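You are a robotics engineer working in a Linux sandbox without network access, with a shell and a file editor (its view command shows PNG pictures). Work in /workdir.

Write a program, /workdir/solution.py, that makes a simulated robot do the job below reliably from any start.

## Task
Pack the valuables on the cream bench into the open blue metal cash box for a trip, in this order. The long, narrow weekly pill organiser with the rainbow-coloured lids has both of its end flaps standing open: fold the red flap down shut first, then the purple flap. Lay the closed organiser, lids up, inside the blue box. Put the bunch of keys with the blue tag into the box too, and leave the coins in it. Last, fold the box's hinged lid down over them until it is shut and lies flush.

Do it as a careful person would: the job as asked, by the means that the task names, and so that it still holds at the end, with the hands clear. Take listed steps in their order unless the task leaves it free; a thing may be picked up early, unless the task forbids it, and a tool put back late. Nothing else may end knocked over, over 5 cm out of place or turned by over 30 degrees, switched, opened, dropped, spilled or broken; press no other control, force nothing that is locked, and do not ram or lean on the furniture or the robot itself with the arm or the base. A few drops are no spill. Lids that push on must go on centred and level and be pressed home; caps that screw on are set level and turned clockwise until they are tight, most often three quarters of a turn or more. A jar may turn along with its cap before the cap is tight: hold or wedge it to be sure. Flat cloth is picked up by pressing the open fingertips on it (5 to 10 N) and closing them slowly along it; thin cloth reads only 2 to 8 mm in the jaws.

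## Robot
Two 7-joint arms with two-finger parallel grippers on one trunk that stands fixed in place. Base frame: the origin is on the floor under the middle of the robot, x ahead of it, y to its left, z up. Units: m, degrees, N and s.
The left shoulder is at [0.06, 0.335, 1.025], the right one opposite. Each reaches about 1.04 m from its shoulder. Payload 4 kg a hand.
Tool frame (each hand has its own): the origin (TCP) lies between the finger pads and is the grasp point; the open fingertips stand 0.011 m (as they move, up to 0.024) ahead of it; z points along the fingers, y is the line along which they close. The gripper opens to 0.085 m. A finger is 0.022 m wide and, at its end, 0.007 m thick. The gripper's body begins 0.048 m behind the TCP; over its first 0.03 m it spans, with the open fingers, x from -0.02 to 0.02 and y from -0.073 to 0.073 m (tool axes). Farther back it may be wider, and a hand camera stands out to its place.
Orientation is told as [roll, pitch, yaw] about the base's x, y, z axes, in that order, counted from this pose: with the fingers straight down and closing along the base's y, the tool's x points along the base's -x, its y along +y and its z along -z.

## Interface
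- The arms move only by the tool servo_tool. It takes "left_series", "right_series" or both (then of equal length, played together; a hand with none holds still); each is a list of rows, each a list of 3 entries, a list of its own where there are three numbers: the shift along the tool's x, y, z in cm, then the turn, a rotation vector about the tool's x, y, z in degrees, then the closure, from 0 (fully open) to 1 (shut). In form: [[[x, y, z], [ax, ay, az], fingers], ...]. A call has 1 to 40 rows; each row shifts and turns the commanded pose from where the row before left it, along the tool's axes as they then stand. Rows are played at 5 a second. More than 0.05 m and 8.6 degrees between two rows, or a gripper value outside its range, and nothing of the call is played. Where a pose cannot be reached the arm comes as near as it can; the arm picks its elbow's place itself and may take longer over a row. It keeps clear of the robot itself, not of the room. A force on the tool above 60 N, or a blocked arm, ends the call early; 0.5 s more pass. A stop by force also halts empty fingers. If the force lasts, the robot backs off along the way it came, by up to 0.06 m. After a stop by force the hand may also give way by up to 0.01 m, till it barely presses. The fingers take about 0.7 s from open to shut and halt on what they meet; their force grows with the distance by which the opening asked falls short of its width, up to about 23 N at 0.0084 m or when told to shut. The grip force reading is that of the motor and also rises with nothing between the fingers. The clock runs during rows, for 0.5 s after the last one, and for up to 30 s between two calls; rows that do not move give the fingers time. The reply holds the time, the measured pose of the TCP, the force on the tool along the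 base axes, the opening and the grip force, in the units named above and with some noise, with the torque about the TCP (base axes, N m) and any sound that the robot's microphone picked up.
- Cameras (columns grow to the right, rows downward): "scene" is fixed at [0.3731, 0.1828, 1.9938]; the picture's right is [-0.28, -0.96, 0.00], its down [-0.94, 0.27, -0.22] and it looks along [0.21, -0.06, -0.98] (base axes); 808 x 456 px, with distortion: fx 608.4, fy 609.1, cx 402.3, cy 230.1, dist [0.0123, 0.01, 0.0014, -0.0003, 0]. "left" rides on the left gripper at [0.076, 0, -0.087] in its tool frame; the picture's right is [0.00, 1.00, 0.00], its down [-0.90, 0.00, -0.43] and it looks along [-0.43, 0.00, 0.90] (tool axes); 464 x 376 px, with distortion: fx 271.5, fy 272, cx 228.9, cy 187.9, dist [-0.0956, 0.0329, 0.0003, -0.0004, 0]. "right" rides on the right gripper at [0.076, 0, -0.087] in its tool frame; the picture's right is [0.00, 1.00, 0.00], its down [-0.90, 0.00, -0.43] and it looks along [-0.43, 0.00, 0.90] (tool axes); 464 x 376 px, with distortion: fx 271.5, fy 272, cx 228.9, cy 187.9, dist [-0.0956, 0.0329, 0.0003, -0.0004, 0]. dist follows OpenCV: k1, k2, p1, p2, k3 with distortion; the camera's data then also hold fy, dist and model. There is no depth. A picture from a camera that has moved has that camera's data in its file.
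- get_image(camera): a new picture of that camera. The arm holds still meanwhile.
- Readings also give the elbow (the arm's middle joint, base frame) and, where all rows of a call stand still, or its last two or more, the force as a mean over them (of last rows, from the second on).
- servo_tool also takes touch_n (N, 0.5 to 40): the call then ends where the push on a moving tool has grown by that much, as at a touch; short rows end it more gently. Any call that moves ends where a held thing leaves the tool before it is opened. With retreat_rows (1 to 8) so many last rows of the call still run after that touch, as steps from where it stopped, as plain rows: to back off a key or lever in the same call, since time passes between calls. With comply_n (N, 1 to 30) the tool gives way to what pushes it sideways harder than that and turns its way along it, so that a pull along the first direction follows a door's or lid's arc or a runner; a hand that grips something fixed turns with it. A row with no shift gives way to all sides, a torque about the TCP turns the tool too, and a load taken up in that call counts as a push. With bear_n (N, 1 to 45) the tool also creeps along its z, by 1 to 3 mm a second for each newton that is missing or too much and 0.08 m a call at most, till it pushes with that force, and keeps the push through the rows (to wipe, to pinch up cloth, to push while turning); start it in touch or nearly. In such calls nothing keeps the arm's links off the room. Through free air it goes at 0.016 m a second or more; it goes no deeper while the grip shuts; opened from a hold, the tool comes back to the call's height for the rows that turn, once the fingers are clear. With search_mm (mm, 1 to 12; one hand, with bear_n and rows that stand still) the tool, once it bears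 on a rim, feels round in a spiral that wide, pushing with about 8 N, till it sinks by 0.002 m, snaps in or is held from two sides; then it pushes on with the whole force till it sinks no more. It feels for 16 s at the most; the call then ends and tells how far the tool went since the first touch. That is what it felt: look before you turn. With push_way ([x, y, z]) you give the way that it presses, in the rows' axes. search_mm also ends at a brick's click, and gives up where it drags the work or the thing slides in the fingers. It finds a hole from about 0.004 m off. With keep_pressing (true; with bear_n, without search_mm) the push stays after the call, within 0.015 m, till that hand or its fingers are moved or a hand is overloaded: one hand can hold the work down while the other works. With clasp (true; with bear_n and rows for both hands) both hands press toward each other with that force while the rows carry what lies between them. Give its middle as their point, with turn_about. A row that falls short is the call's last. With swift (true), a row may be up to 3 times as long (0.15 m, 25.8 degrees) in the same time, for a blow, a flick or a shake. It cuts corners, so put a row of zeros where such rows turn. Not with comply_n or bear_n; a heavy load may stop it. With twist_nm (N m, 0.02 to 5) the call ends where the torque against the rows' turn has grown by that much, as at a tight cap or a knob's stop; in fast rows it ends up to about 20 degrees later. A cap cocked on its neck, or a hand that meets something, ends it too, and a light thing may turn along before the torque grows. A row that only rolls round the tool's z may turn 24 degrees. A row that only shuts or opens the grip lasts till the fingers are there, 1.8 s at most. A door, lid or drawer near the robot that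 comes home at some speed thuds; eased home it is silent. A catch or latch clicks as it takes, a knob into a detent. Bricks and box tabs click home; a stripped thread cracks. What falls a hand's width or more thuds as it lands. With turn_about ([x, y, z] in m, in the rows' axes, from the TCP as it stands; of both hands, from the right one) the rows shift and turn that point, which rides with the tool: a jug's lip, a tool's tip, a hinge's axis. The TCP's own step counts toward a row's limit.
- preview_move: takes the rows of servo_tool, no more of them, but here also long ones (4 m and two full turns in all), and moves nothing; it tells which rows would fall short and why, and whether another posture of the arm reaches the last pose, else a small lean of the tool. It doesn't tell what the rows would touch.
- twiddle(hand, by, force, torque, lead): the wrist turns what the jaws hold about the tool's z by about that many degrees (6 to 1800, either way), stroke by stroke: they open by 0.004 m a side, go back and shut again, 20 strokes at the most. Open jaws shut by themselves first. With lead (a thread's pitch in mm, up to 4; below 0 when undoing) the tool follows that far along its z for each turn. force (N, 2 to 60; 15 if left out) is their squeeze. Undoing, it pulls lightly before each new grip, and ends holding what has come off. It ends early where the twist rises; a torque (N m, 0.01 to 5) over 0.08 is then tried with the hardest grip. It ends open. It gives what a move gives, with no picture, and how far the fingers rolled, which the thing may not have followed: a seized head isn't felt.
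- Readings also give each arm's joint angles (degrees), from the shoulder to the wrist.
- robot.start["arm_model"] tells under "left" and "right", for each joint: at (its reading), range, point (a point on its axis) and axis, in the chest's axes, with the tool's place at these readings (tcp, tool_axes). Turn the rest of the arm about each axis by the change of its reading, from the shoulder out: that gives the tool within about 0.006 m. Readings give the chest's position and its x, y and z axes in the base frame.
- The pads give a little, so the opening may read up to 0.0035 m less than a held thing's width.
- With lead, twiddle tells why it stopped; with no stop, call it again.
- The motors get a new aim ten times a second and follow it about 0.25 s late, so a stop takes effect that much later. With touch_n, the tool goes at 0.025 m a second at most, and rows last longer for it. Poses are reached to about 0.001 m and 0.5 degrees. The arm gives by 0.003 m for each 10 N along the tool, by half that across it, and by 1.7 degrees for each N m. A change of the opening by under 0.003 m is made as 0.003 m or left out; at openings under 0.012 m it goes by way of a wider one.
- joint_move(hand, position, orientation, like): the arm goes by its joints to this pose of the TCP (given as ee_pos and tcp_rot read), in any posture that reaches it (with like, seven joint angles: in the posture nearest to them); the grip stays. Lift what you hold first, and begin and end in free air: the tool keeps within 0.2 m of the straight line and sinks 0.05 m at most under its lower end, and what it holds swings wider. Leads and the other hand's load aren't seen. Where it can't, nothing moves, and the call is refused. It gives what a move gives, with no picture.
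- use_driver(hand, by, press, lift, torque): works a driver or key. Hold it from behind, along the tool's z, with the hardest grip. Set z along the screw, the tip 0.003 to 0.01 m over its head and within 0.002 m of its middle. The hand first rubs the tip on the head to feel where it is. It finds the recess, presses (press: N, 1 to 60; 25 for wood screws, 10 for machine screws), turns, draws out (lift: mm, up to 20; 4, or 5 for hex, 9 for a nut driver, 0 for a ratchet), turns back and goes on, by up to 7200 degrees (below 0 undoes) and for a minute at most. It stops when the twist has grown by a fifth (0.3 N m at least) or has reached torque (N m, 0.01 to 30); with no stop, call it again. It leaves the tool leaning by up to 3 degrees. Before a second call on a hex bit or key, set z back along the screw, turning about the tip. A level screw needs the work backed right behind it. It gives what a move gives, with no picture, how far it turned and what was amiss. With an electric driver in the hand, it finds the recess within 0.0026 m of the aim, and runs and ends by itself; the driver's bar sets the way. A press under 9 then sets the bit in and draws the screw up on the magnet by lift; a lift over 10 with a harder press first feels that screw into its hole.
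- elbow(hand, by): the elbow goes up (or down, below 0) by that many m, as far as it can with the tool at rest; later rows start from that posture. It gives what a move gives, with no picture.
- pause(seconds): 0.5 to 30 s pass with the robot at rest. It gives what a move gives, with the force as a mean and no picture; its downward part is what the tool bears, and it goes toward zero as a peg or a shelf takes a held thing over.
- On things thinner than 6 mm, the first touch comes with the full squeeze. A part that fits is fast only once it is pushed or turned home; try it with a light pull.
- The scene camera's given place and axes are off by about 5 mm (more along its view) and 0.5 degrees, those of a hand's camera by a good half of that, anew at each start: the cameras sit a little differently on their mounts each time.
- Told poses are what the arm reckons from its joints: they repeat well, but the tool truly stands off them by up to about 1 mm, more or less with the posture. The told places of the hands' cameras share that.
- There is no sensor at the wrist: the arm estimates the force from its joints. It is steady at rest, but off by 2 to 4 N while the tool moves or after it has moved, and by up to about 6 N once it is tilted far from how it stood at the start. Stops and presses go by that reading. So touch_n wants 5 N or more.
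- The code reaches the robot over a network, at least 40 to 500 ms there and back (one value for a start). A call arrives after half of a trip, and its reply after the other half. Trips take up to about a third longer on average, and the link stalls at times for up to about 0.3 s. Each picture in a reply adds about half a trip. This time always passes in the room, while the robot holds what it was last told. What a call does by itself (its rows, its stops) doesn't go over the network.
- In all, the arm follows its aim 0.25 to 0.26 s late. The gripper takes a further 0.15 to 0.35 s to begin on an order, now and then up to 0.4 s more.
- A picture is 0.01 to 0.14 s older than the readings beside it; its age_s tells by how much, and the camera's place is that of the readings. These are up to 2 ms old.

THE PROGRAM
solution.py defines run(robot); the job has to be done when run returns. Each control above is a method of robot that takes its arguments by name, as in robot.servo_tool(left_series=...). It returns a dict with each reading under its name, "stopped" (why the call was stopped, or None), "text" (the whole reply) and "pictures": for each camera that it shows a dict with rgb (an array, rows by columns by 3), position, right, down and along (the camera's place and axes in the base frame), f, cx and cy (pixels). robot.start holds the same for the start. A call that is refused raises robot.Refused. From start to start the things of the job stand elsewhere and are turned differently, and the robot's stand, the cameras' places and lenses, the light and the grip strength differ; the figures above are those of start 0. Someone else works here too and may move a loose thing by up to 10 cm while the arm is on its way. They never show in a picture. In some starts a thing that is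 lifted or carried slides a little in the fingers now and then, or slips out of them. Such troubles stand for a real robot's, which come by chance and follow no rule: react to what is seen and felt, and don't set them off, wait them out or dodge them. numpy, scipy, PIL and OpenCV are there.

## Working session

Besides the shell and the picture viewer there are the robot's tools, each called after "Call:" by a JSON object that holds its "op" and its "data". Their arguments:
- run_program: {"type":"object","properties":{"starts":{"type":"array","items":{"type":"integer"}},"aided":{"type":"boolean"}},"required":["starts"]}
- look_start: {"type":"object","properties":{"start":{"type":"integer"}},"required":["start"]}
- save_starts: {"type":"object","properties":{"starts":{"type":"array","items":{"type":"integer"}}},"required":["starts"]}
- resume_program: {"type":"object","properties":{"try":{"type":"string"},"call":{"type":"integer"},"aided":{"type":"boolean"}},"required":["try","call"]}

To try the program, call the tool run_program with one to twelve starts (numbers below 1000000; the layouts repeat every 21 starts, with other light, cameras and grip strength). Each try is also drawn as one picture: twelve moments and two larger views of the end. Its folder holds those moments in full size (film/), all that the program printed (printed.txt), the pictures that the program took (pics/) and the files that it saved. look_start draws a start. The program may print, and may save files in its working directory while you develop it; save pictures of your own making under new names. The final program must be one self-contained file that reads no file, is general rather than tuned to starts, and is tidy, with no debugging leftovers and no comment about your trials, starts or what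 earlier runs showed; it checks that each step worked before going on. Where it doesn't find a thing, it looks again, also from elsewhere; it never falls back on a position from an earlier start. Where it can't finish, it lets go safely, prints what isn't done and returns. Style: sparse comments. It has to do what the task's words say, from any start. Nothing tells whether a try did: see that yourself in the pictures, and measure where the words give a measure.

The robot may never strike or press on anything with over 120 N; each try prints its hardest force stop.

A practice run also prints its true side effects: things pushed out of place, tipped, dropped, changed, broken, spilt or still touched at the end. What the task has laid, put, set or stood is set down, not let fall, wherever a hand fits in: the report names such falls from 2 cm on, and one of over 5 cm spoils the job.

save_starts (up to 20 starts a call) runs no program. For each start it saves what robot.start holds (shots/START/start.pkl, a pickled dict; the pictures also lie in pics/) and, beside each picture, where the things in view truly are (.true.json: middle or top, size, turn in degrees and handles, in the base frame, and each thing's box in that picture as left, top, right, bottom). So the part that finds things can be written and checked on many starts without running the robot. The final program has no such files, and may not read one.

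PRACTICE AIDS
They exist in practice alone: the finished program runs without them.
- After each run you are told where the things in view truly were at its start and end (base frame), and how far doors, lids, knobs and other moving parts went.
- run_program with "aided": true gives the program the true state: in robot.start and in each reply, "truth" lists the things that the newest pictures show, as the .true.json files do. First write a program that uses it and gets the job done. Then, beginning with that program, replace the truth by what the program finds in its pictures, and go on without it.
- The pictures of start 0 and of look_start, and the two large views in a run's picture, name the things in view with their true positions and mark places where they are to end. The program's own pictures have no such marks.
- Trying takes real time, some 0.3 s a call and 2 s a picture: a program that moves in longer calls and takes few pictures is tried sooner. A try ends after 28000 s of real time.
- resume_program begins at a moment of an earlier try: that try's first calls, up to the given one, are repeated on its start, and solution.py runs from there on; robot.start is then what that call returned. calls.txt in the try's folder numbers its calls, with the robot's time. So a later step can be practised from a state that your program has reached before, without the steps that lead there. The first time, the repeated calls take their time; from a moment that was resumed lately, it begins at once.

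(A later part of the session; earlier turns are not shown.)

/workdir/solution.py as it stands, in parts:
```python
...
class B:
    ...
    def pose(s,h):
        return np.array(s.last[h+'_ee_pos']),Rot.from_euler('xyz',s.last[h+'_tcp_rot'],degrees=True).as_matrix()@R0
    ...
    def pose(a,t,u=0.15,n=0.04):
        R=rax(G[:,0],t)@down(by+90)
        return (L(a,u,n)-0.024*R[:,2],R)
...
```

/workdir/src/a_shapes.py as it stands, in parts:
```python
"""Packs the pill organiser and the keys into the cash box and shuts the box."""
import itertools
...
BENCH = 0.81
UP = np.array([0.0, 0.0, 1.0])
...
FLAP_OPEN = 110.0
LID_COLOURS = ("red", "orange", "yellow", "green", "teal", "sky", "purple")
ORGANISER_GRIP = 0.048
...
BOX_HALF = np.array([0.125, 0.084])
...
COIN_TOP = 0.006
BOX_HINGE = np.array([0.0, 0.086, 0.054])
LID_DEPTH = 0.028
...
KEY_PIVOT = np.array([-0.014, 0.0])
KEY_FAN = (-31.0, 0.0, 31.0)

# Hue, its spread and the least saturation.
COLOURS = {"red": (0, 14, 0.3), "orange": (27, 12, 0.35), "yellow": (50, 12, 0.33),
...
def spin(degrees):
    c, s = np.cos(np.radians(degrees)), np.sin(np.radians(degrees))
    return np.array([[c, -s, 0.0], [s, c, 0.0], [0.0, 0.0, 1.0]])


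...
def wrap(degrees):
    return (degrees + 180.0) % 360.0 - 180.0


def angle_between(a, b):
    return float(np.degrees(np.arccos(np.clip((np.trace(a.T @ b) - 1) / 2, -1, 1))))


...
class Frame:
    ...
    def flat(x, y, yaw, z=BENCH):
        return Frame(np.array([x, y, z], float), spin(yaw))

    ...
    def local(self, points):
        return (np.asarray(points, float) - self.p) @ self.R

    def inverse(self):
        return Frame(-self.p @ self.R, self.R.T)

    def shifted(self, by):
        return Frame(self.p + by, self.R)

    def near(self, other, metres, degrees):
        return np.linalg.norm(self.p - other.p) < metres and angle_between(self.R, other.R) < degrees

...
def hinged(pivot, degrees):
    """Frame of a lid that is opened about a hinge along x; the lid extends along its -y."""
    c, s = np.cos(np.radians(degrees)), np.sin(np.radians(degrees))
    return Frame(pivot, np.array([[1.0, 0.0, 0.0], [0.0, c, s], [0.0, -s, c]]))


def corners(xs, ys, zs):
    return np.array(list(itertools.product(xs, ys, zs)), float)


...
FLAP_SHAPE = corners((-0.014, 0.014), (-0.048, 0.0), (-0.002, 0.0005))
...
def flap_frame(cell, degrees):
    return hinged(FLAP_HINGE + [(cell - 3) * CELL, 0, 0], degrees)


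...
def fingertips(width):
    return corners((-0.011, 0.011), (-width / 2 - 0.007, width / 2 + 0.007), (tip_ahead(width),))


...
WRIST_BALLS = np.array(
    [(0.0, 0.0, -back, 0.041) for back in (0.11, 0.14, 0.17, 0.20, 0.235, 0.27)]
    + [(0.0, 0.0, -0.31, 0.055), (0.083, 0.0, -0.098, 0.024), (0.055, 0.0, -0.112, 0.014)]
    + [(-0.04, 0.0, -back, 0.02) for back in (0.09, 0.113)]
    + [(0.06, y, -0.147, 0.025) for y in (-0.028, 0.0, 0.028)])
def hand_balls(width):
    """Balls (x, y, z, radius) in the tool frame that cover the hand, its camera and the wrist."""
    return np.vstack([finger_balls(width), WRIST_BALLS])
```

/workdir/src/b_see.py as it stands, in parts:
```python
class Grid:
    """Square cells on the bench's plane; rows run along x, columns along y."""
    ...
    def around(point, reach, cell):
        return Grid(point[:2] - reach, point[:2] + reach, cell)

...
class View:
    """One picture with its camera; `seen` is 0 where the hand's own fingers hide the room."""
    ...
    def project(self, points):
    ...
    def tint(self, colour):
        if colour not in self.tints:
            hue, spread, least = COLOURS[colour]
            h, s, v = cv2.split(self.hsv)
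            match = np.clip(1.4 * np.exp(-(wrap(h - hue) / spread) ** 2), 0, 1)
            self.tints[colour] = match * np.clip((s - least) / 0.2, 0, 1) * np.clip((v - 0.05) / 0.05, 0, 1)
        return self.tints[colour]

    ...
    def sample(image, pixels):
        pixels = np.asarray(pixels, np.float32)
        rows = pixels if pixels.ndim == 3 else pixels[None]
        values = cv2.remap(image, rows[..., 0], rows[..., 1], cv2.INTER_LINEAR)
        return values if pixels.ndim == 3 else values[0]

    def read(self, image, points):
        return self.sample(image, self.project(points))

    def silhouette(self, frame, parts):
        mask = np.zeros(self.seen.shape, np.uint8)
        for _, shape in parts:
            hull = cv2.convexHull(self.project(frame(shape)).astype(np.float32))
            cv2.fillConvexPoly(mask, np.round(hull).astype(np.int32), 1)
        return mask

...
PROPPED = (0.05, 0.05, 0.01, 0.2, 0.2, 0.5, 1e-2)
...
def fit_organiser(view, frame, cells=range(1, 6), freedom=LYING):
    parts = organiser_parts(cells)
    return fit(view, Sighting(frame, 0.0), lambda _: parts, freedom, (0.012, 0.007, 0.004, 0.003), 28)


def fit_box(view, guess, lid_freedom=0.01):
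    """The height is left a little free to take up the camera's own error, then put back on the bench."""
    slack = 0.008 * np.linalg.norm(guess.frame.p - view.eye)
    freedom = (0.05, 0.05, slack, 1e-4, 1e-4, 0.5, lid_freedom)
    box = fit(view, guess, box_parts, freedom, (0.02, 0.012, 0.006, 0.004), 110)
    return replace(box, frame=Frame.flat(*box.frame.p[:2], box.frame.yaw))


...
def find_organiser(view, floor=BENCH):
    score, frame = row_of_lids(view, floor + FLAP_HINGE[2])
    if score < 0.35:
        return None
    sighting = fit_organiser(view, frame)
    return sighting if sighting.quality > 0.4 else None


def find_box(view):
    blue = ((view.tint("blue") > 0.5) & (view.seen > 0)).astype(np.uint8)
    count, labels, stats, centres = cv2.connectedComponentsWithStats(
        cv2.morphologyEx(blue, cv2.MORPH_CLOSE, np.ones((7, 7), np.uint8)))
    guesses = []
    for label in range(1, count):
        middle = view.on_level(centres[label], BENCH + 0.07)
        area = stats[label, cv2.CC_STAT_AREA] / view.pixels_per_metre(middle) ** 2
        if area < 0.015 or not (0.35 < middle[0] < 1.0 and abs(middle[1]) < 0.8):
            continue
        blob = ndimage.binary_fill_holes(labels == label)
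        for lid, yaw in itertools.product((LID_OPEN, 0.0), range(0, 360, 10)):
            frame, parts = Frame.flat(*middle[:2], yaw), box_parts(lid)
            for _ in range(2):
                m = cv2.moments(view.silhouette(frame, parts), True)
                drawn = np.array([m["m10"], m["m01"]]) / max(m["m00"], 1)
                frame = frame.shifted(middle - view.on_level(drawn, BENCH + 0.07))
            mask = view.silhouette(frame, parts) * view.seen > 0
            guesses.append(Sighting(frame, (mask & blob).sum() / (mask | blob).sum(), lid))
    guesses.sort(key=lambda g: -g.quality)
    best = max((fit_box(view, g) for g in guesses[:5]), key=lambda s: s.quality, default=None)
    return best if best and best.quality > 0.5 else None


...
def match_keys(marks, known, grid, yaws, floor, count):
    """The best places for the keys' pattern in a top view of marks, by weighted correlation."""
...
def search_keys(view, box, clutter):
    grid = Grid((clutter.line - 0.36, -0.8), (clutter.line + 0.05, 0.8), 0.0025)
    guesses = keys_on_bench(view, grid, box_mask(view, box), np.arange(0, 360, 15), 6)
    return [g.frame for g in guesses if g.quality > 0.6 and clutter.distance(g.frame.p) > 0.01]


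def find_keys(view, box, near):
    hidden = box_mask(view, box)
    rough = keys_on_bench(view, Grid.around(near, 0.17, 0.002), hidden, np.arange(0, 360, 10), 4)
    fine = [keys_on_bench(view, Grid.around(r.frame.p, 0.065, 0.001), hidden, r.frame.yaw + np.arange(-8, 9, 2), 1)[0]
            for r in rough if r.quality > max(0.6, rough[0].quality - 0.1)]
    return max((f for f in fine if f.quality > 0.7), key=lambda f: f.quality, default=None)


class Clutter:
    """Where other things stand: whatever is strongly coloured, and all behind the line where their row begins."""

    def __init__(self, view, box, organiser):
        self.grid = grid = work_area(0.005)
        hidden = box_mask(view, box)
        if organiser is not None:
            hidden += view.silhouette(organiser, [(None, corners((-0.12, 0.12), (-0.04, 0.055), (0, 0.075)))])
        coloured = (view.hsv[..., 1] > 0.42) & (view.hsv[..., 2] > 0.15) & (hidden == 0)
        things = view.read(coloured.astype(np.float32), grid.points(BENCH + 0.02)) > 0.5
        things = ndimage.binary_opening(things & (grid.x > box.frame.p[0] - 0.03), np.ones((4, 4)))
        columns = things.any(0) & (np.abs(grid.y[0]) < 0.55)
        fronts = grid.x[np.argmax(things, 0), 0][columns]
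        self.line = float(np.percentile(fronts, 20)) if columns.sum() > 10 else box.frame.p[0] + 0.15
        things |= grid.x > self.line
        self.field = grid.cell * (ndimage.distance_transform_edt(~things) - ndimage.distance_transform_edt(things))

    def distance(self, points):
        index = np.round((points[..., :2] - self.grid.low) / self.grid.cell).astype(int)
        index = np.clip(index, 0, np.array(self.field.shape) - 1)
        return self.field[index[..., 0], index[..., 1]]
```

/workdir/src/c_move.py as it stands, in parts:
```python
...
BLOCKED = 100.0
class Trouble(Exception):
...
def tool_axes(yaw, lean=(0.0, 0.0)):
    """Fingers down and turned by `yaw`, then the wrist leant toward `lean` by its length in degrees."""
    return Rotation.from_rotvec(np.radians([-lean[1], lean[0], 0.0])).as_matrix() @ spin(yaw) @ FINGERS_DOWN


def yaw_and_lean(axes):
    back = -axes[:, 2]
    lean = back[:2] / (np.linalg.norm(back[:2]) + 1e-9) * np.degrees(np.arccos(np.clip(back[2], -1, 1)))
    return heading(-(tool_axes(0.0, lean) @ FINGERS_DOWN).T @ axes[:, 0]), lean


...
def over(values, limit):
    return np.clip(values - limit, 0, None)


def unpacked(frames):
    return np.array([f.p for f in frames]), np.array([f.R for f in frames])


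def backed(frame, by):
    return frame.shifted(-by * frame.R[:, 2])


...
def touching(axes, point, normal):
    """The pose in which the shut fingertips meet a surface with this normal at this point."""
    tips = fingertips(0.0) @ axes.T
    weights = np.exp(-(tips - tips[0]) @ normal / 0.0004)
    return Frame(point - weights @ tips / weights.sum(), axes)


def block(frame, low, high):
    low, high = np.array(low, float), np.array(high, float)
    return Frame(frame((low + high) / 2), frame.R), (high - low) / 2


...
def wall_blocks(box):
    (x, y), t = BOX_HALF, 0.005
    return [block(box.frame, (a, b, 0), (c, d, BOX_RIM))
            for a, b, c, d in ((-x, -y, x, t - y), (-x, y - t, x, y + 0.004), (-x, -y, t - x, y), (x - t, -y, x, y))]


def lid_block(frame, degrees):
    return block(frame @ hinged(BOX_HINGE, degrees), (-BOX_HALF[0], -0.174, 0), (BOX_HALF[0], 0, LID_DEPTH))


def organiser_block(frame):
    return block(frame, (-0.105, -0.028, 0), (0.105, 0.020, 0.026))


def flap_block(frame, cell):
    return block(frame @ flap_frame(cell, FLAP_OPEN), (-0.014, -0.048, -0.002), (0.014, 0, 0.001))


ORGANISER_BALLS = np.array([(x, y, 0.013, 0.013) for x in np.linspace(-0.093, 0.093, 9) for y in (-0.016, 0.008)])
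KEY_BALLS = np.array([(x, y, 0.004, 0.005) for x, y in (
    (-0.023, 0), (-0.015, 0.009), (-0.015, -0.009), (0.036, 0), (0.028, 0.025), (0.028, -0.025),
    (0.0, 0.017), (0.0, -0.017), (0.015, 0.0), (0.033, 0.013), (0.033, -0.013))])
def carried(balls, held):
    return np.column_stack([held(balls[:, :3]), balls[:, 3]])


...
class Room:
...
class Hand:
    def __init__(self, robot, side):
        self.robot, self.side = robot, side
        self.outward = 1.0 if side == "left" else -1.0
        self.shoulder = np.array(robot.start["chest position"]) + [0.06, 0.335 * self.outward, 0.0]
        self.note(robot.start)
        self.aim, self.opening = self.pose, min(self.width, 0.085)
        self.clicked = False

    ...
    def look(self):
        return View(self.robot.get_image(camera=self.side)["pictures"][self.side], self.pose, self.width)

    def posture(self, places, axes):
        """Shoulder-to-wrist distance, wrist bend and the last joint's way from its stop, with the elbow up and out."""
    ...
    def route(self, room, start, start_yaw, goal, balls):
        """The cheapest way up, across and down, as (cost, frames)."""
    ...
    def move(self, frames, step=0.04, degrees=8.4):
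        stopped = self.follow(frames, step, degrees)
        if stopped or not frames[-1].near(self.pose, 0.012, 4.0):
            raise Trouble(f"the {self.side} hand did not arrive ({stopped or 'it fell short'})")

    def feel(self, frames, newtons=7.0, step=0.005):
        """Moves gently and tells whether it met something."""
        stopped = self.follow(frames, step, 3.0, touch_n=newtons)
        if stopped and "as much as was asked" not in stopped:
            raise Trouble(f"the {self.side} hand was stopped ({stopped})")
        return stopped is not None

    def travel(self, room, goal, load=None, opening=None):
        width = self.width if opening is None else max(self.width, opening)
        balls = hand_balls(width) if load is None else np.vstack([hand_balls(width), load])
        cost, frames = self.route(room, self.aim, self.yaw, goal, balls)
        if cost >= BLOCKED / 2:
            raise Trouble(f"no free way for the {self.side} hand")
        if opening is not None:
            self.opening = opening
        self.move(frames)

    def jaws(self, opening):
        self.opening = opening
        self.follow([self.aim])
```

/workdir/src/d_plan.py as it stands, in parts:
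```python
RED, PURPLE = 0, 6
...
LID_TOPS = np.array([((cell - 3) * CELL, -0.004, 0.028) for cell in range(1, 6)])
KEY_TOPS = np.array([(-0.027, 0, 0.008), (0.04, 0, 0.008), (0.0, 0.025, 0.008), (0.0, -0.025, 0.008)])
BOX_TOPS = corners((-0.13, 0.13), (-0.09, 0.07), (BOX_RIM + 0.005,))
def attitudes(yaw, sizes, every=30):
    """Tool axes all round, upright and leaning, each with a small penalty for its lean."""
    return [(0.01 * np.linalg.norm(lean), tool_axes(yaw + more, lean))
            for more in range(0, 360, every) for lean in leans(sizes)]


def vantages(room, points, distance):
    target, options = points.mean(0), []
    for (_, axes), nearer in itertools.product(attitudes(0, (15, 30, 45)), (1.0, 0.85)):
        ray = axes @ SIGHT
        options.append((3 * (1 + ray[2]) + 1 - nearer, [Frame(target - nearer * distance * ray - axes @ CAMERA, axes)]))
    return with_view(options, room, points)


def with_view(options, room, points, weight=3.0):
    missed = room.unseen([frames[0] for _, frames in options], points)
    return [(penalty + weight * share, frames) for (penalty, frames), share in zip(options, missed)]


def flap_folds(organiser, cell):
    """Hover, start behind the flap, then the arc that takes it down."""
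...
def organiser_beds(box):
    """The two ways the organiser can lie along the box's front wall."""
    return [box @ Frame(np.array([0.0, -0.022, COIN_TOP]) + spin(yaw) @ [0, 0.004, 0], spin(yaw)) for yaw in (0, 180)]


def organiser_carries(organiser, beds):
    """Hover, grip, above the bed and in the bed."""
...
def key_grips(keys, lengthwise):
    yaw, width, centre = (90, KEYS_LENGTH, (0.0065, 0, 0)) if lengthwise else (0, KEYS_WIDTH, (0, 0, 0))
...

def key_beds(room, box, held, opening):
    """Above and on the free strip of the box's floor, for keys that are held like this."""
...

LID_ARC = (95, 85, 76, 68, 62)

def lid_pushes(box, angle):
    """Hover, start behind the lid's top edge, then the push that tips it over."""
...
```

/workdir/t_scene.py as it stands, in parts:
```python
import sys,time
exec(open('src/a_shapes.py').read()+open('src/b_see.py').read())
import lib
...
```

```bash
cd /workdir && python3 - <<'E'
s=open('src/d_plan.py').read()
s=s[:s.index('LID_ARC =')]
s+='''def lid_pushes(box):
    """Hover, start behind the lid's top edge, and the level push that tips the lid over."""
    options = []
    for (penalty, axes), along, behind in itertools.product(
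            attitudes(box.yaw, (15, 30, 45)), (-0.07, -0.035, 0.0, 0.035, 0.07), (0.18, 0.20)):
        push = [touching(axes, box((along, y, 0.195)), UP) for y in (behind, 0.12, 0.04)]
        options.append((penalty + abs(along), [push[0].shifted(0.05 * UP)] + push))
    return options


def lid_presses(box, angle):
    """Hover, then the arc on the lid's top that ends just over its place when shut."""
    options = []
    lids = [box @ hinged(BOX_HINGE, degrees) for degrees in np.linspace(angle + 8, 8, 4)]
    for (penalty, axes), along in itertools.product(attitudes(box.yaw, (12, 24)), (-0.04, 0.0, 0.04)):
        arc = [touching(axes, lid((along, -0.145, LID_DEPTH)), lid.R[:, 2]) for lid in lids]
        options.append((3 * penalty + 3 * abs(along), [arc[0].shifted(0.03 * lids[0].R[:, 2])] + arc))
    return options
'''
open('src/d_plan.py','w').write(s)
s=open('src/a_shapes.py').read()
s=s.replace("KEY_FAN = (-31.0, 0.0, 31.0)\n","KEY_FAN = (-31.0, 0.0, 31.0)\nKEYS_WIDTH, KEYS_LENGTH = 0.037, 0.070\n")
open('src/a_shapes.py','w').write(s)
s=open('src/b_see.py').read()
s=s.replace('''def find_box(view):''','''def flap_angle(view, frame, cell):
    """The angle at which an end flap best covers the patch of its colour, or None where it is not seen."""
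    angles = (0, 35, 70, FLAP_OPEN)
    masks = np.array([view.silhouette(frame @ flap_frame(cell, a), [(None, FLAP_SHAPE)]) * view.seen > 0 for a in angles])
    coloured = (view.tint(LID_COLOURS[cell]) > 0.3) & masks.any(0)
    overlap = (masks & coloured).sum((1, 2)) / ((masks | coloured).sum((1, 2)) + 20)
    return angles[int(np.argmax(overlap))] if overlap.max() > 0.35 else None


def find_box(view):''')
s=s.replace('''class Clutter:''','''def find_keys_in_box(view, box):
    grid = Grid.around(box.frame.p, 0.15, 0.002)
    points = grid.points(BENCH + COIN_TOP + 0.003)
    pixels = view.project(points)
    inside = (np.abs(box.frame.local(points)[..., :2]) < BOX_HALF - 0.005).all(-1)
    hue, saturation, _ = np.moveaxis(view.sample(view.hsv, pixels), -1, 0)
    known = inside & (view.sample(view.seen, pixels) > 0.9) & ~((saturation > 0.5) & (np.abs(hue - 225) > 25))
    marks = np.clip((0.5 - saturation) / 0.2, 0, 1)
    best = match_keys(marks.astype(np.float32), known.astype(np.float32), grid, np.arange(0, 360, 10),
                      BENCH + COIN_TOP, 1)[0]
    return best if best.quality > 0.5 else None


class Clutter:''')
open('src/b_see.py','w').write(s)
E
cat > src/e_job.py <<'E'


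REST = np.array([0.33, 0.45, 1.10])
PRESSES = (12, 20, 30, 40)


class Job:
    def __init__(self, robot):
        self.robot = robot
        self.hands = [Hand(robot, side) for side in ("left", "right")]
        self.box = self.organiser = self.clutter = self.pickup = None
        self.scene_error = np.zeros(3)
        self.standing = {RED, PURPLE}
        self.latched = set()
        self.organiser_packed = self.keys_packed = self.lid_latched = False

    def room(self, organiser=True, but_flap=None, lid=None):
        if self.box is None:
            return Room([block(Frame.flat(0, 0, 0), (0.52, -1, 0), (1.2, 1, 0.23))], None)
        blocks = wall_blocks(self.box) + [lid_block(self.box.frame, self.box.lid if lid is None else lid)]
        if self.organiser is not None:
            blocks += [flap_block(self.organiser, cell) for cell in self.standing if cell != but_flap]
            blocks += [organiser_block(self.organiser)] if organiser else []
        return Room(blocks, self.clutter)

    def resting(self, hand):
        return np.linalg.norm(hand.pose.p - REST * [1, hand.outward, 1]) < 0.03

    def choose(self, options, stages, hands=None, load=None):
        """The best hand and frames among (penalty, frames); each stage is (room, balls, berth) for one of the frames."""
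        ranked = []
        for hand in hands or self.hands:
            costs = np.max([hand.cost(room, [frames[k] for _, frames in options], balls, berth)
                            for k, (room, balls, berth) in enumerate(stages)], 0)
            costs += [penalty + 0.002 * angle_between(hand.aim.R, frames[0].R) for penalty, frames in options]
            costs += 0.3 * any(other is not hand and not self.resting(other) for other in self.hands)
            ranked += [(costs[i], hand, options[i][1]) for i in np.argsort(costs)[:6] if costs[i] < BLOCKED / 2]
        ranked.sort(key=lambda entry: entry[0])
        for _, hand, frames in ranked:
            if hand.way(self.room(organiser=load is None or self.organiser_packed), frames[0], load) is not None:
                return hand, frames
        raise Trouble("no hand has room for the next move")

    def park(self, hand):
        if not self.resting(hand):
            options = [(0.0, [Frame(REST * [1, hand.outward, 1], tool_axes(yaw))]) for yaw in range(0, 360, 30)]
            _, (rest,) = self.choose(options, [(self.room(), hand_balls(0.085), 0.025)], [hand])
            hand.travel(self.room(), rest)

    def go(self, hand, goal, opening):
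        for other in self.hands:
            if other is not hand:
                self.park(other)
        hand.travel(self.room(), goal, opening=opening)

    def scene(self):
        picture = self.robot.get_image(camera="scene")["pictures"]["scene"]
        return View({**picture, "position": np.asarray(picture["position"]) - self.scene_error})

    def overview(self):
        for hand in self.hands:
            self.park(hand)
        return self.scene()

    def close_view(self, points, distance, hands=None):
        room = self.room()
        hand, (vantage,) = self.choose(vantages(room, points, distance), [(room, hand_balls(0.085), 0.04)], hands)
        self.go(hand, vantage, 0.085)
        return hand.look()

    def search(self, what, find, first, sides):
        """Looks in the first view, then along the bench with the hands' cameras."""
        spots = [Frame.flat(0.65, y, 0)(corners((-0.12, 0.12), (-0.15, 0.15), (0.01,))) for y in sides]
        for view in itertools.chain([first], (self.close_view(points, 0.42) for points in spots)):
            found = find(view)
            if found:
                return found
        raise Trouble(f"I cannot find {what}")

    def survey(self):
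        scene = self.overview()
        self.box = rough = self.search("the box", find_box, scene, (0.0, -0.25, 0.25))
        organiser = find_organiser(scene)
        self.organiser = organiser and organiser.frame
        self.clutter = Clutter(scene, self.box, self.organiser)
        view = self.close_view(self.box.frame(BOX_TOPS), 0.38)
        box = fit_box(view, rough, 0.3)
        box = box if box.quality > 0.6 else find_box(view)
        if box is None:
            raise Trouble("the box is not where the scene camera showed it")
        in_scene = fit_box(scene, box)
        if in_scene.quality > 0.6 and in_scene.frame.near(box.frame, 0.03, 4):
            self.scene_error += in_scene.frame.p - box.frame.p
        self.box = box
        if not self.keys_packed:
            self.locate_organiser(scene)

    def locate_organiser(self, scene):
        self.organiser = self.search("the organiser", find_organiser, scene, (0.4, 0.15, -0.1, -0.4)).frame
        view = self.close_view(self.organiser(ORGANISER_TOPS), 0.27)
        sighting = find_organiser(view, self.floor_at(self.organiser.p))
        if sighting is None:
            raise Trouble("the organiser is not where it was first seen")
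        self.note_organiser(view, sighting.frame)

    def floor_at(self, place):
        return BENCH + COIN_TOP * (np.abs(self.box.frame.local(place)[:2]) < BOX_HALF).all()

    def note_organiser(self, view, frame):
        self.organiser = frame
        for cell in (RED, PURPLE):
            angle = flap_angle(view, frame, cell)
            if angle:
                self.standing.add(cell)
                self.latched.discard(cell)
            elif angle == 0:
                self.standing.discard(cell)
        footprint = self.box.frame.local(frame(corners((-0.1, 0.1), (-0.022, 0.016), (0.0,))))
        self.organiser_packed = bool((np.abs(footprint[:, :2]) < BOX_HALF).all() and footprint[:, 2].max() < 0.02)

    def confirm_organiser(self, hand):
        """Looks once more from just above; returns the small correction that a planned move needs."""
        planned, sighting = self.organiser, fit_organiser(hand.look(), self.organiser)
        if sighting.quality < 0.45 or not sighting.frame.near(planned, 0.012, 5):
            raise Trouble("the organiser has moved")
        self.organiser = sighting.frame
        return sighting.frame @ planned.inverse()

    def press_home(self, hand):
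        """Presses straight down, harder each time, until the catch clicks."""
        start = hand.aim
        for newtons in PRESSES:
            if hand.clicked:
                break
            if not hand.feel([start.shifted(-0.04 * UP)], newtons, 0.002):
                raise Trouble("there was nothing under the fingers to press")
            hand.move([start], 0.01)
        return hand.clicked

    def fold_flap(self, cell):
        shut, whole, rest = hand_balls(0.0), self.room(), self.room(organiser=False, but_flap=cell)
        options = with_view(flap_folds(self.organiser, cell), whole, self.organiser(LID_TOPS), 2.0)
        hand, frames = self.choose(options, [(whole, shut, 0.02), (whole, shut, 0.0)] + [(rest, shut, 0.02)] * 5)
        self.go(hand, frames[0], 0.0)
        correction = self.confirm_organiser(hand)
        frames = [correction @ frame for frame in frames]
        hand.clicked = False
        if hand.feel(frames[:2], 9) or hand.feel(frames[2:], 9) and not hand.aim.near(frames[-1], 0.008, 5):
            raise Trouble(f"the fingers met something on their way round the {LID_COLOURS[cell]} flap")
        clicked = self.press_home(hand)
        self.standing.discard(cell)
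        hand.move([backed(hand.aim, 0.06)], 0.02)
        if not clicked:
            raise Trouble(f"the {LID_COLOURS[cell]} flap did not click shut")
        self.latched.add(cell)

    def take(self, hand, hover, grip, width):
        if hand.feel([hover, grip], 8) and not hand.aim.near(grip, 0.003, 5):
            raise Trouble("the fingers met something on their way down")
        hand.jaws(0.0)
        self.pickup = (hand, grip, width)
        if abs(hand.width - width) > 0.007:
            raise Trouble("the fingers did not close on it")
        hand.move([grip.shifted(0.03 * UP)], 0.01)
        self.check_hold()

    def check_hold(self):
        hand, _, width = self.pickup
        if hand.width < width - 0.012:
            raise Trouble("it slipped from the fingers")

    def let_go(self, hand, opening):
        hand.jaws(opening)
        self.pickup = None
        hand.move([hand.aim.shifted(0.072 * UP)], 0.015)

    def check_box(self):
        view = self.scene()
        same, anew = fit_box(view, self.box), find_box(view)
        box = anew if anew and anew.quality > same.quality + 0.05 else same
        if box.quality > 0.5 and not box.frame.near(self.box.frame, 0.012, 5):
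            raise Trouble("the box has moved")

    def pack_organiser(self):
        free, balls = self.room(organiser=False), hand_balls(0.07)
        options = with_view(organiser_carries(self.organiser, organiser_beds(self.box.frame)), free, self.organiser(LID_TOPS), 1.0)
        hand, (hover, grip, above, laid) = self.choose(options, [(free, balls, 0.02)] * 2 + [(free, hand_balls(0.06), 0.012)] * 2)
        held = grip.inverse() @ self.organiser
        bed = laid @ held
        self.go(hand, hover, 0.07)
        correction = self.confirm_organiser(hand)
        self.take(hand, correction @ hover, correction @ grip, ORGANISER_GRIP)
        hand.travel(free, above, carried(ORGANISER_BALLS, held))
        self.check_hold()
        self.check_box()
        self.debug_held(hand, held)
        if not hand.feel([laid.shifted(-0.006 * UP)], 5, 0.004) or hand.aim.p[2] > laid.p[2] + 0.008:
            raise Trouble("the organiser did not come to rest on the box's floor")
        self.let_go(hand, 0.06)
        self.organiser = bed
        view = self.close_view(bed(ORGANISER_TOPS), 0.25, [hand])
        sighting = fit_organiser(view, bed)
        if sighting.quality < 0.45:
            raise Trouble("the organiser does not lie as it was laid")
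        self.note_organiser(view, sighting.frame)

    def debug_held(self, hand, held):
        pass

    def locate_keys(self):
        def guesses(view):
            return search_keys(view, self.box, self.clutter)

        for guess in self.search("the keys", guesses, self.overview(), (-0.45, -0.2, 0.1, 0.4)):
            keys = find_keys(self.close_view(guess(KEY_TOPS), 0.24), self.box, guess.p)
            if keys:
                return keys.frame
        raise Trouble("the keys are not where they were first seen")

    def pack_keys(self):
        keys, room = self.locate_keys(), self.room()
        width, opening = KEYS_WIDTH, 0.06
        options = with_view(key_grips(keys, False), room, keys(KEY_TOPS), 1.0)
        hand, (hover, grip) = self.choose(options, [(room, hand_balls(opening), 0.012)] * 2)
        held = grip.inverse() @ keys
        self.go(hand, hover, opening)
        seen = find_keys(hand.look(), self.box, keys.p)
        if seen is None or not seen.frame.near(keys, 0.012, 10):
            raise Trouble("the keys have moved")
        correction = seen.frame @ keys.inverse()
        self.take(hand, correction @ hover, correction @ grip, width)
        load = carried(KEY_BALLS, held)
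        _, (above, laid) = self.choose(key_beds(room, self.box.frame, held, width + 0.02),
                                       [(room, hand_balls(width + 0.014), 0.012)] * 2, [hand], load)
        hand.travel(room, above, load)
        self.check_hold()
        self.check_box()
        self.debug_held(hand, held)
        if hand.feel([laid], 5, 0.004) and hand.aim.p[2] > laid.p[2] + 0.012:
            raise Trouble("the keys met something above the box's floor")
        self.check_hold()
        self.let_go(hand, width + 0.014)
        view = self.close_view((laid @ held)(KEY_TOPS), 0.22, [hand])
        print("keys in box", find_keys_in_box(view, self.box))
        self.keys_packed = True

    def shut_lid(self):
        shut = hand_balls(0.0)
        if self.box.lid > 60:
            stages = [(self.room(), shut, 0.012)] * 2 + [(self.room(lid=angle), WRIST_BALLS, 0.02) for angle in (90, 62)]
            hand, frames = self.choose(lid_pushes(self.box.frame), stages)
            self.go(hand, frames[0], 0.0)
            hand.clicked = False
            if hand.feel(frames[1:2], 9) or hand.feel(frames[2:], 20):
                raise Trouble("the lid does not give way")
            self.lid_latched = hand.clicked
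            self.box = replace(self.box, lid=0.0)
        room = self.room(lid=0.0)
        hand, frames = self.choose(lid_presses(self.box.frame, self.box.lid), [(room, shut, 0.012)] * 5)
        self.go(hand, frames[0], 0.0)
        hand.clicked = False
        hand.feel(frames[1:], 12)
        start = hand.aim
        hand.feel([start.shifted(-0.04 * UP)], 6, 0.002)
        print("lid top", hand.aim(fingertips(0.0))[:, 2].min() - BENCH, self.lid_latched, hand.clicked)
        hand.move([start], 0.01)
        hand.clicked |= self.lid_latched
        self.lid_latched = self.press_home(hand)
        hand.move([backed(hand.aim, 0.05)], 0.02)
        if not self.lid_latched:
            raise Trouble("the lid did not click shut")
        self.done = True

    done = False

    def recover(self):
        if self.pickup:
            hand, grip, width = self.pickup
            if hand.width > 0.015 and not hand.aim.near(grip, 0.005, 5):
                hand.travel(self.room(organiser=False), grip.shifted(0.03 * UP))
                hand.feel([grip.shifted(-0.005 * UP)], 5, 0.004)
            self.let_go(hand, min(width + 0.02, 0.085))

    def next_step(self):
        for cell in (RED, PURPLE):
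            if cell not in self.latched:
                return f"shutting the {LID_COLOURS[cell]} flap", lambda: self.fold_flap(cell)
        if not self.organiser_packed:
            return "laying the organiser in the box", self.pack_organiser
        if not self.keys_packed:
            return "putting the keys into the box", self.pack_keys
        if not self.done:
            return "shutting the box", self.shut_lid
        return None, None


def run(robot):
    job, surveyed, setbacks = Job(robot), False, 0
    while setbacks < 8:
        name, step = job.next_step()
        try:
            if step is None:
                job.overview()
                print("The box is packed and shut.")
                return
            if surveyed:
                step()
            else:
                job.recover()
                job.survey()
                surveyed = True
        except (Trouble, robot.Refused) as trouble:
            print(f"While {name}: {trouble}.")
            surveyed, setbacks = False, setbacks + 1
    print(f"Not done: {job.next_step()[0]} and what follows it.")
E
python3 - <<'E'
s=open('/workdir/src/c_move.py').read()
old=s[s.index("    def travel(self"):s.index("    def jaws(self")]
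new='''    def way(self, room, goal, load=None, width=0.0):
        balls = hand_balls(max(self.width, width))
        cost, frames = self.route(room, self.aim, self.yaw, goal, balls if load is None else np.vstack([balls, load]))
        return frames if cost < BLOCKED / 2 else None

    def travel(self, room, goal, load=None, opening=None):
        frames = self.way(room, goal, load, opening or 0.0)
        if frames is None:
            raise Trouble(f"no free way for the {self.side} hand")
        if opening is not None:
            self.opening = opening
        self.move(frames)

'''
s=s.replace(old,new)
open('/workdir/src/c_move.py','w').write(s)
s=open('/workdir/src/d_plan.py').read()
s=s.replace("KEY_TOPS =","ORGANISER_TOPS = corners((-0.11, 0.11), (-0.028, 0.02), (0.028,))\nKEY_TOPS =",1)
open('/workdir/src/d_plan.py','w').write(s)
E
cat > build.sh <<'E'
#!/bin/sh
cd /workdir
cat src/a_*.py src/b_*.py src/c_*.py src/d_*.py src/e_*.py > solution.py
[ "$1" = dev ] && cat src/z_dev.py >> solution.py
python3 -c "import ast;ast.parse(open('solution.py').read())" && wc -l solution.py
E
chmod +x build.sh
cat > src/z_dev.py <<'E'


# ---------------- development logging ----------------
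import time as _time
_T = {}
_run = run


class _Proxy:
    def __init__(self, robot):
        self._r = robot
        self.start, self.Refused = robot.start, robot.Refused
        self.n = 0
        self._truth(robot.start)

    def _truth(self, rep):
        for t in rep.get("truth", []) or []:
            if isinstance(t, dict):
                _T[t["name"]] = {**_T.get(t["name"], {}), **t, "call": self.n}

    def __getattr__(self, name):
        f = getattr(self._r, name)

        def call(**kw):
            rep = f(**kw)
            self.n += 1
            self._truth(rep)
            if name == "servo_tool":
                side = "left" if "left_series" in kw else "right"
                j = rep[side + "_joint angles"]
                print(f"  [{self.n}] t{rep['time']:.0f} {side[0]} n{len(kw[side + '_series'])} tn{kw.get('touch_n', '-')}",
                      np.round(rep[side + "_ee_pos"], 3).tolist(), "F", rep[side + "_contact_force"], "w", rep[side + "_gripper_width"],
                      "j4,6,7", j[3], j[5], j[6], (rep["stopped"] or "")[:110], rep.get("heard", "") or "")
            else:
                print(f"  [{self.n}] {name} {kw}", _state())
            return rep
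        return call


def _state():
    out = ""
    for n, k in (("weekly pill box", "O"), ("bunch of keys", "K"), ("cash box", "B")):
        if n in _T:
            t = _T[n]
            out += f" {k}{t.get('centre', t.get('top'))} {t['yaw']} t{t.get('tilt')}"
    out += " " + " ".join(f"{n[:3]}{t['now']}" for n, t in _T.items() if "lid" in n and "now" in t and abs(t["now"]) > 0.05)
    return out


def _err(frame, name, off=(0, 0)):
    if frame is None:
        return "None"
    s = f"{np.round(frame.p, 3).tolist()} yaw {frame.yaw:.1f} tilt {frame.tilt:.1f}"
    if name in _T:
        t = _T[name]
        d = frame.p[:2] - np.array(t.get("centre", t.get("top"))[:2]) - spin(t["yaw"])[:2, :2] @ off
        s += f" ERR {np.round(d * 1000, 1).tolist()} {wrap(frame.yaw - t['yaw']):.1f}"
    return s


def _wrapf(name, show):
    f = globals()[name]

    def g(*a, **k):
        t0 = _time.process_time()
        r = f(*a, **k)
        print(f"    {name}: {show(r)} ({_time.process_time() - t0:.1f}s)")
        return r
    globals()[name] = g


def _wrapm(cls, name, show=None):
    f = getattr(cls, name)

    def g(self, *a, **k):
        if show is None:
            print("==", name, *a)
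        t0 = _time.process_time()
        r = f(self, *a, **k)
        if show:
            print(f"    {name}: {show(self, r)} ({_time.process_time() - t0:.1f}s)")
        return r
    setattr(cls, name, g)


def _sight(name, off=(0, 0)):
    return lambda r: "None" if r is None else f"q{r.quality:.2f} lid {r.lid:.1f} " + _err(r.frame, name, off)


def _chosen(self, r):
    hand, frames = r
    d, b, w = hand.posture(*unpacked(frames))
    y, l = yaw_and_lean(frames[-1].R)
    return f"{hand.side} {np.round(frames[-1].p, 3).tolist()} yaw {y:.0f} lean {np.round(l).tolist()} d{d.max():.3f} bend {b.min():.0f}-{b.max():.0f} wind {w[0]:.0f}/{w[-1]:.0f}"


def _held(self, hand, held):
    view = hand.look()
    if not self.organiser_packed:
        s = fit_organiser(view, hand.pose @ held, range(7), PROPPED)
        d = (hand.pose @ held).inverse() @ s.frame
        print("    in hand", np.round(d.p * 1000, 1), np.round(Rotation.from_matrix(d.R).as_rotvec(degrees=True), 1))
    print("    expected", _err(hand.pose @ held, "bunch of keys" if self.organiser_packed else "weekly pill box", (-0.008, 0.005) if self.organiser_packed else (0, 0)))


def run(robot):
    _wrapf("fit_organiser", _sight("weekly pill box"))
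    _wrapf("find_box", _sight("cash box"))
    _wrapf("find_keys", _sight("bunch of keys", (-0.008, 0.005)))
    _wrapf("find_keys_in_box", _sight("bunch of keys", (-0.008, 0.005)))
    _wrapf("flap_angle", str)
    _wrapf("search_keys", lambda r: [_err(f, "bunch of keys", (-0.008, 0.005)) for f in r])
    _wrapm(Job, "choose", _chosen)
    _wrapm(Job, "survey", lambda s, r: "box " + _sight("cash box")(s.box) + f" scene_error {np.round(s.scene_error * 1000, 1)}")
    for n in ("fold_flap", "pack_organiser", "pack_keys", "shut_lid", "recover"):
        _wrapm(Job, n)
    Job.debug_held = _held
    _run(_Proxy(robot))
E
./build.sh dev
```

```text
1341 solution.py
```

Call:
{"op": "run_program", "data": {"starts": [5], "aided": true}}

```text
start 5: the program ran to its end; ended at 215 s after 65 calls; force stops 0; side effects: none; picture: runs/010_start5/film.png
truly, at the start (base frame, m): monday lid of the pill box middle [0.581, 0.325, 0.858], turned to 110.0 degrees (shut 0.0, open 110.0); sunday lid of the pill box middle [0.688, 0.182, 0.858], turned to 110.0 degrees (shut 0.0, open 110.0); weekly pill box middle [0.613, 0.238, 0.821], turned -53.0 degrees; cash box top [0.62, -0.113, 0.814], turned -91.0 degrees; bunch of keys middle [0.602, -0.298, 0.813], turned -29.0 degrees; cash box lid middle [0.75, -0.116, 0.944], turned to 105.0 degrees (shut 0.0, open 105.0); tuesday lid of the pill box middle [0.574, 0.283, 0.834], turned to -0.0 degrees (shut 0.0, open 110.0); wednesday lid of the pill box middle [0.592, 0.259, 0.834], turned to -0.0 degrees (shut 0.0, open 110.0); thursday lid of the pill box middle [0.61, 0.235, 0.834], turned to -0.0 degrees (shut 0.0, open 110.0); coin middle [0.605, -0.113, 0.815], turned 179.0 degrees; coin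 middle [0.606, -0.083, 0.815], turned 179.0 degrees; coin middle [0.604, -0.143, 0.815], turned 179.0 degrees; cash box middle [0.62, -0.113, 0.836], turned -91.0 degrees; friday lid of the pill box middle [0.628, 0.212, 0.834], turned to -0.0 degrees (shut 0.0, open 110.0); saturday lid of the pill box middle [0.645, 0.188, 0.834], turned to -0.0 degrees (shut 0.0, open 110.0); coin middle [0.635, -0.113, 0.815], turned 179.0 degrees
truly, at the end (base frame, m): monday lid of the pill box middle [0.556, 0.305, 0.834], turned to -0.0 degrees (shut 0.0, open 110.0); sunday lid of the pill box middle [0.662, 0.163, 0.834], turned to -0.0 degrees (shut 0.0, open 110.0); weekly pill box middle [0.612, 0.236, 0.821], turned -53.0 degrees; cash box top [0.62, -0.113, 0.814], turned -91.0 degrees; bunch of keys middle [0.602, -0.298, 0.813], turned -29.0 degrees; cash box lid middle [0.75, -0.116, 0.944], turned to 105.0 degrees (shut 0.0, open 105.0); cash box middle [0.62, -0.113, 0.836], turned -91.0 degrees; coin middle [0.606, -0.083, 0.815], turned 179.0 degrees; coin middle [0.605, -0.113, 0.815], turned 179.0 degrees; coin middle [0.636, -0.083, 0.815], turned 179.0 degrees; coin middle [0.635, -0.113, 0.815], turned 179.0 degrees; coin middle [0.604, -0.143, 0.815], turned 179.0 degrees; coin middle [0.634, -0.143, 0.815], turned 179.0 degrees; pestle middle [0.82, -0.09, 0.89], turned -90.0 degrees; glass middle [0.825, -0.015, 0.863], turned -90.0 degrees; saturday lid of the pill box middle [0.644, 0.186, 0.834], turned to -0.0 degrees (shut 0.0, open 110.0)
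truly, parts that move: monday lid of the pill box turns from 0 (shut) to 110 (open) degrees: 110 at the start, -0 to 110 on the way, -0 at the end; sunday lid of the pill box turns from 0 (shut) to 110 (open) degrees: 110 at the start, -0 to 110 on the way, -0 at the end; cash box lid turns from 0 (shut) to 105 (open) degrees: 105 at the start, 105 to 105 on the way, 105 at the end; tuesday lid of the pill box turns from 0 (shut) to 110 (open) degrees: -0 at the start, -0 to -0 on the way, -0 at the end; wednesday lid of the pill box turns from 0 (shut) to 110 (open) degrees: -0 at the start, -0 to -0 on the way, -0 at the end; thursday lid of the pill box turns from 0 (shut) to 110 (open) degrees: -0 at the start, -0 to -0 on the way, -0 at the end; friday lid of the pill box turns from 0 (shut) to 110 (open) degrees: -0 at the start, -0 to -0 on the way, -0 at the end; saturday lid of the pill box turns from 0 (shut) to 110 (open) degrees: -0 at the start, -0 to -0 on the way, -0 at the end
449, 1.098] F [0.6, 0.1, -0.1] w 0.0851 j4,6,7 100.7 102.9 -32.2  
  [57] get_image {'camera': 'scene'}  O[0.612, 0.236, 0.821] -53.0 t0 K[0.602, -0.298, 0.813] -29.0 t0 B[0.62, -0.113, 0.836] -91.0 t0 cas105.0
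    find_box: q0.99 lid 105.0 [0.625, -0.112, 0.81] yaw -91.3 tilt 0.0 ERR [5.5, 0.6] -0.3 (1.6s)
    fit_organiser: q1.00 lid 0.0 [0.618, 0.233, 0.81] yaw -53.5 tilt 0.0 ERR [6.0, -3.1] -0.5 (0.2s)
    choose: right [0.568, -0.112, 1.144] yaw 180 lean [-15.0, 0.0] d0.639 bend 87-87 wind 138/138 (0.1s)
  [58] t196 r n15 tn- [0.567, -0.113, 1.144] F [0.0, -0.7, 0.0] w 0.0851 j4,6,7 62.3 94.7 -51.0  
  [59] get_image {'camera': 'right'}  O[0.612, 0.236, 0.821] -53.0 t0 K[0.602, -0.298, 0.813] -29.0 t0 B[0.62, -0.113, 0.836] -91.0 t0 cas105.0
    fit_organiser: q1.00 lid 0.0 [0.618, 0.233, 0.81] yaw -53.5 tilt 0.0 ERR [6.0, -3.1] -0.5 (0.1s)
    choose: right [0.525, 0.231, 0.986] yaw 180 lean [-30.0, 0.0] d0.685 bend 78-78 wind 104/104 (0.1s)
  [60] t199 r n14 tn- [0.563, -0.061, 1.121] F [0.5, 0.1, 0.3] w 0.0851 j4,6,7 65.3 98.3 -63.7  
While laying the organiser in the box: the right hand did not arrive (it fell short).
== recover
    choose: right [0.33, -0.45, 1.1] yaw 180 lean [-0.0, -0.0] d0.484 bend 86-86 wind 181/181 (0.1s)
  [61] t204 r n17 tn- [0.331, -0.449, 1.099] F [0.0, -0.3, -1.2] w 0.0851 j4,6,7 100.4 103.2 -32.4  
  [62] get_image {'camera': 'scene'}  O[0.612, 0.236, 0.821] -53.0 t0 K[0.602, -0.298, 0.813] -29.0 t0 B[0.62, -0.113, 0.836] -91.0 t0 cas105.0
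    find_box: q0.99 lid 105.0 [0.626, -0.113, 0.81] yaw -91.3 tilt 0.0 ERR [5.7, 0.5] -0.3 (1.0s)
    fit_organiser: q1.00 lid 0.0 [0.618, 0.233, 0.81] yaw -53.5 tilt 0.0 ERR [6.3, -3.3] -0.5 (0.1s)
    choose: right [0.568, -0.112, 1.144] yaw 180 lean [-15.0, 0.0] d0.639 bend 87-87 wind 138/138 (0.1s)
  [63] t212 r n15 tn- [0.568, -0.113, 1.145] F [0.8, -1.1, 0.5] w 0.0851 j4,6,7 62.4 94.6 -51.1  
  [64] get_image {'camera': 'right'}  O[0.612, 0.236, 0.821] -53.0 t0 K[0.602, -0.298, 0.813] -29.0 t0 B[0.62, -0.113, 0.836] -91.0 t0 cas105.0
    fit_organiser: q1.00 lid 0.0 [0.618, 0.233, 0.81] yaw -53.5 tilt 0.0 ERR [6.3, -3.3] -0.5 (0.1s)
    choose: right [0.525, 0.23, 0.986] yaw 180 lean [-30.0, 0.0] d0.685 bend 78-78 wind 104/104 (0.1s)
  [65] t215 r n14 tn- [0.561, -0.061, 1.119] F [0.0, -1.0, -0.3] w 0.0851 j4,6,7 66.3 95.1 -62.0  
While laying the organiser in the box: the right hand did not arrive (it fell short).
Not done: laying the organiser in the box and what follows it.
```

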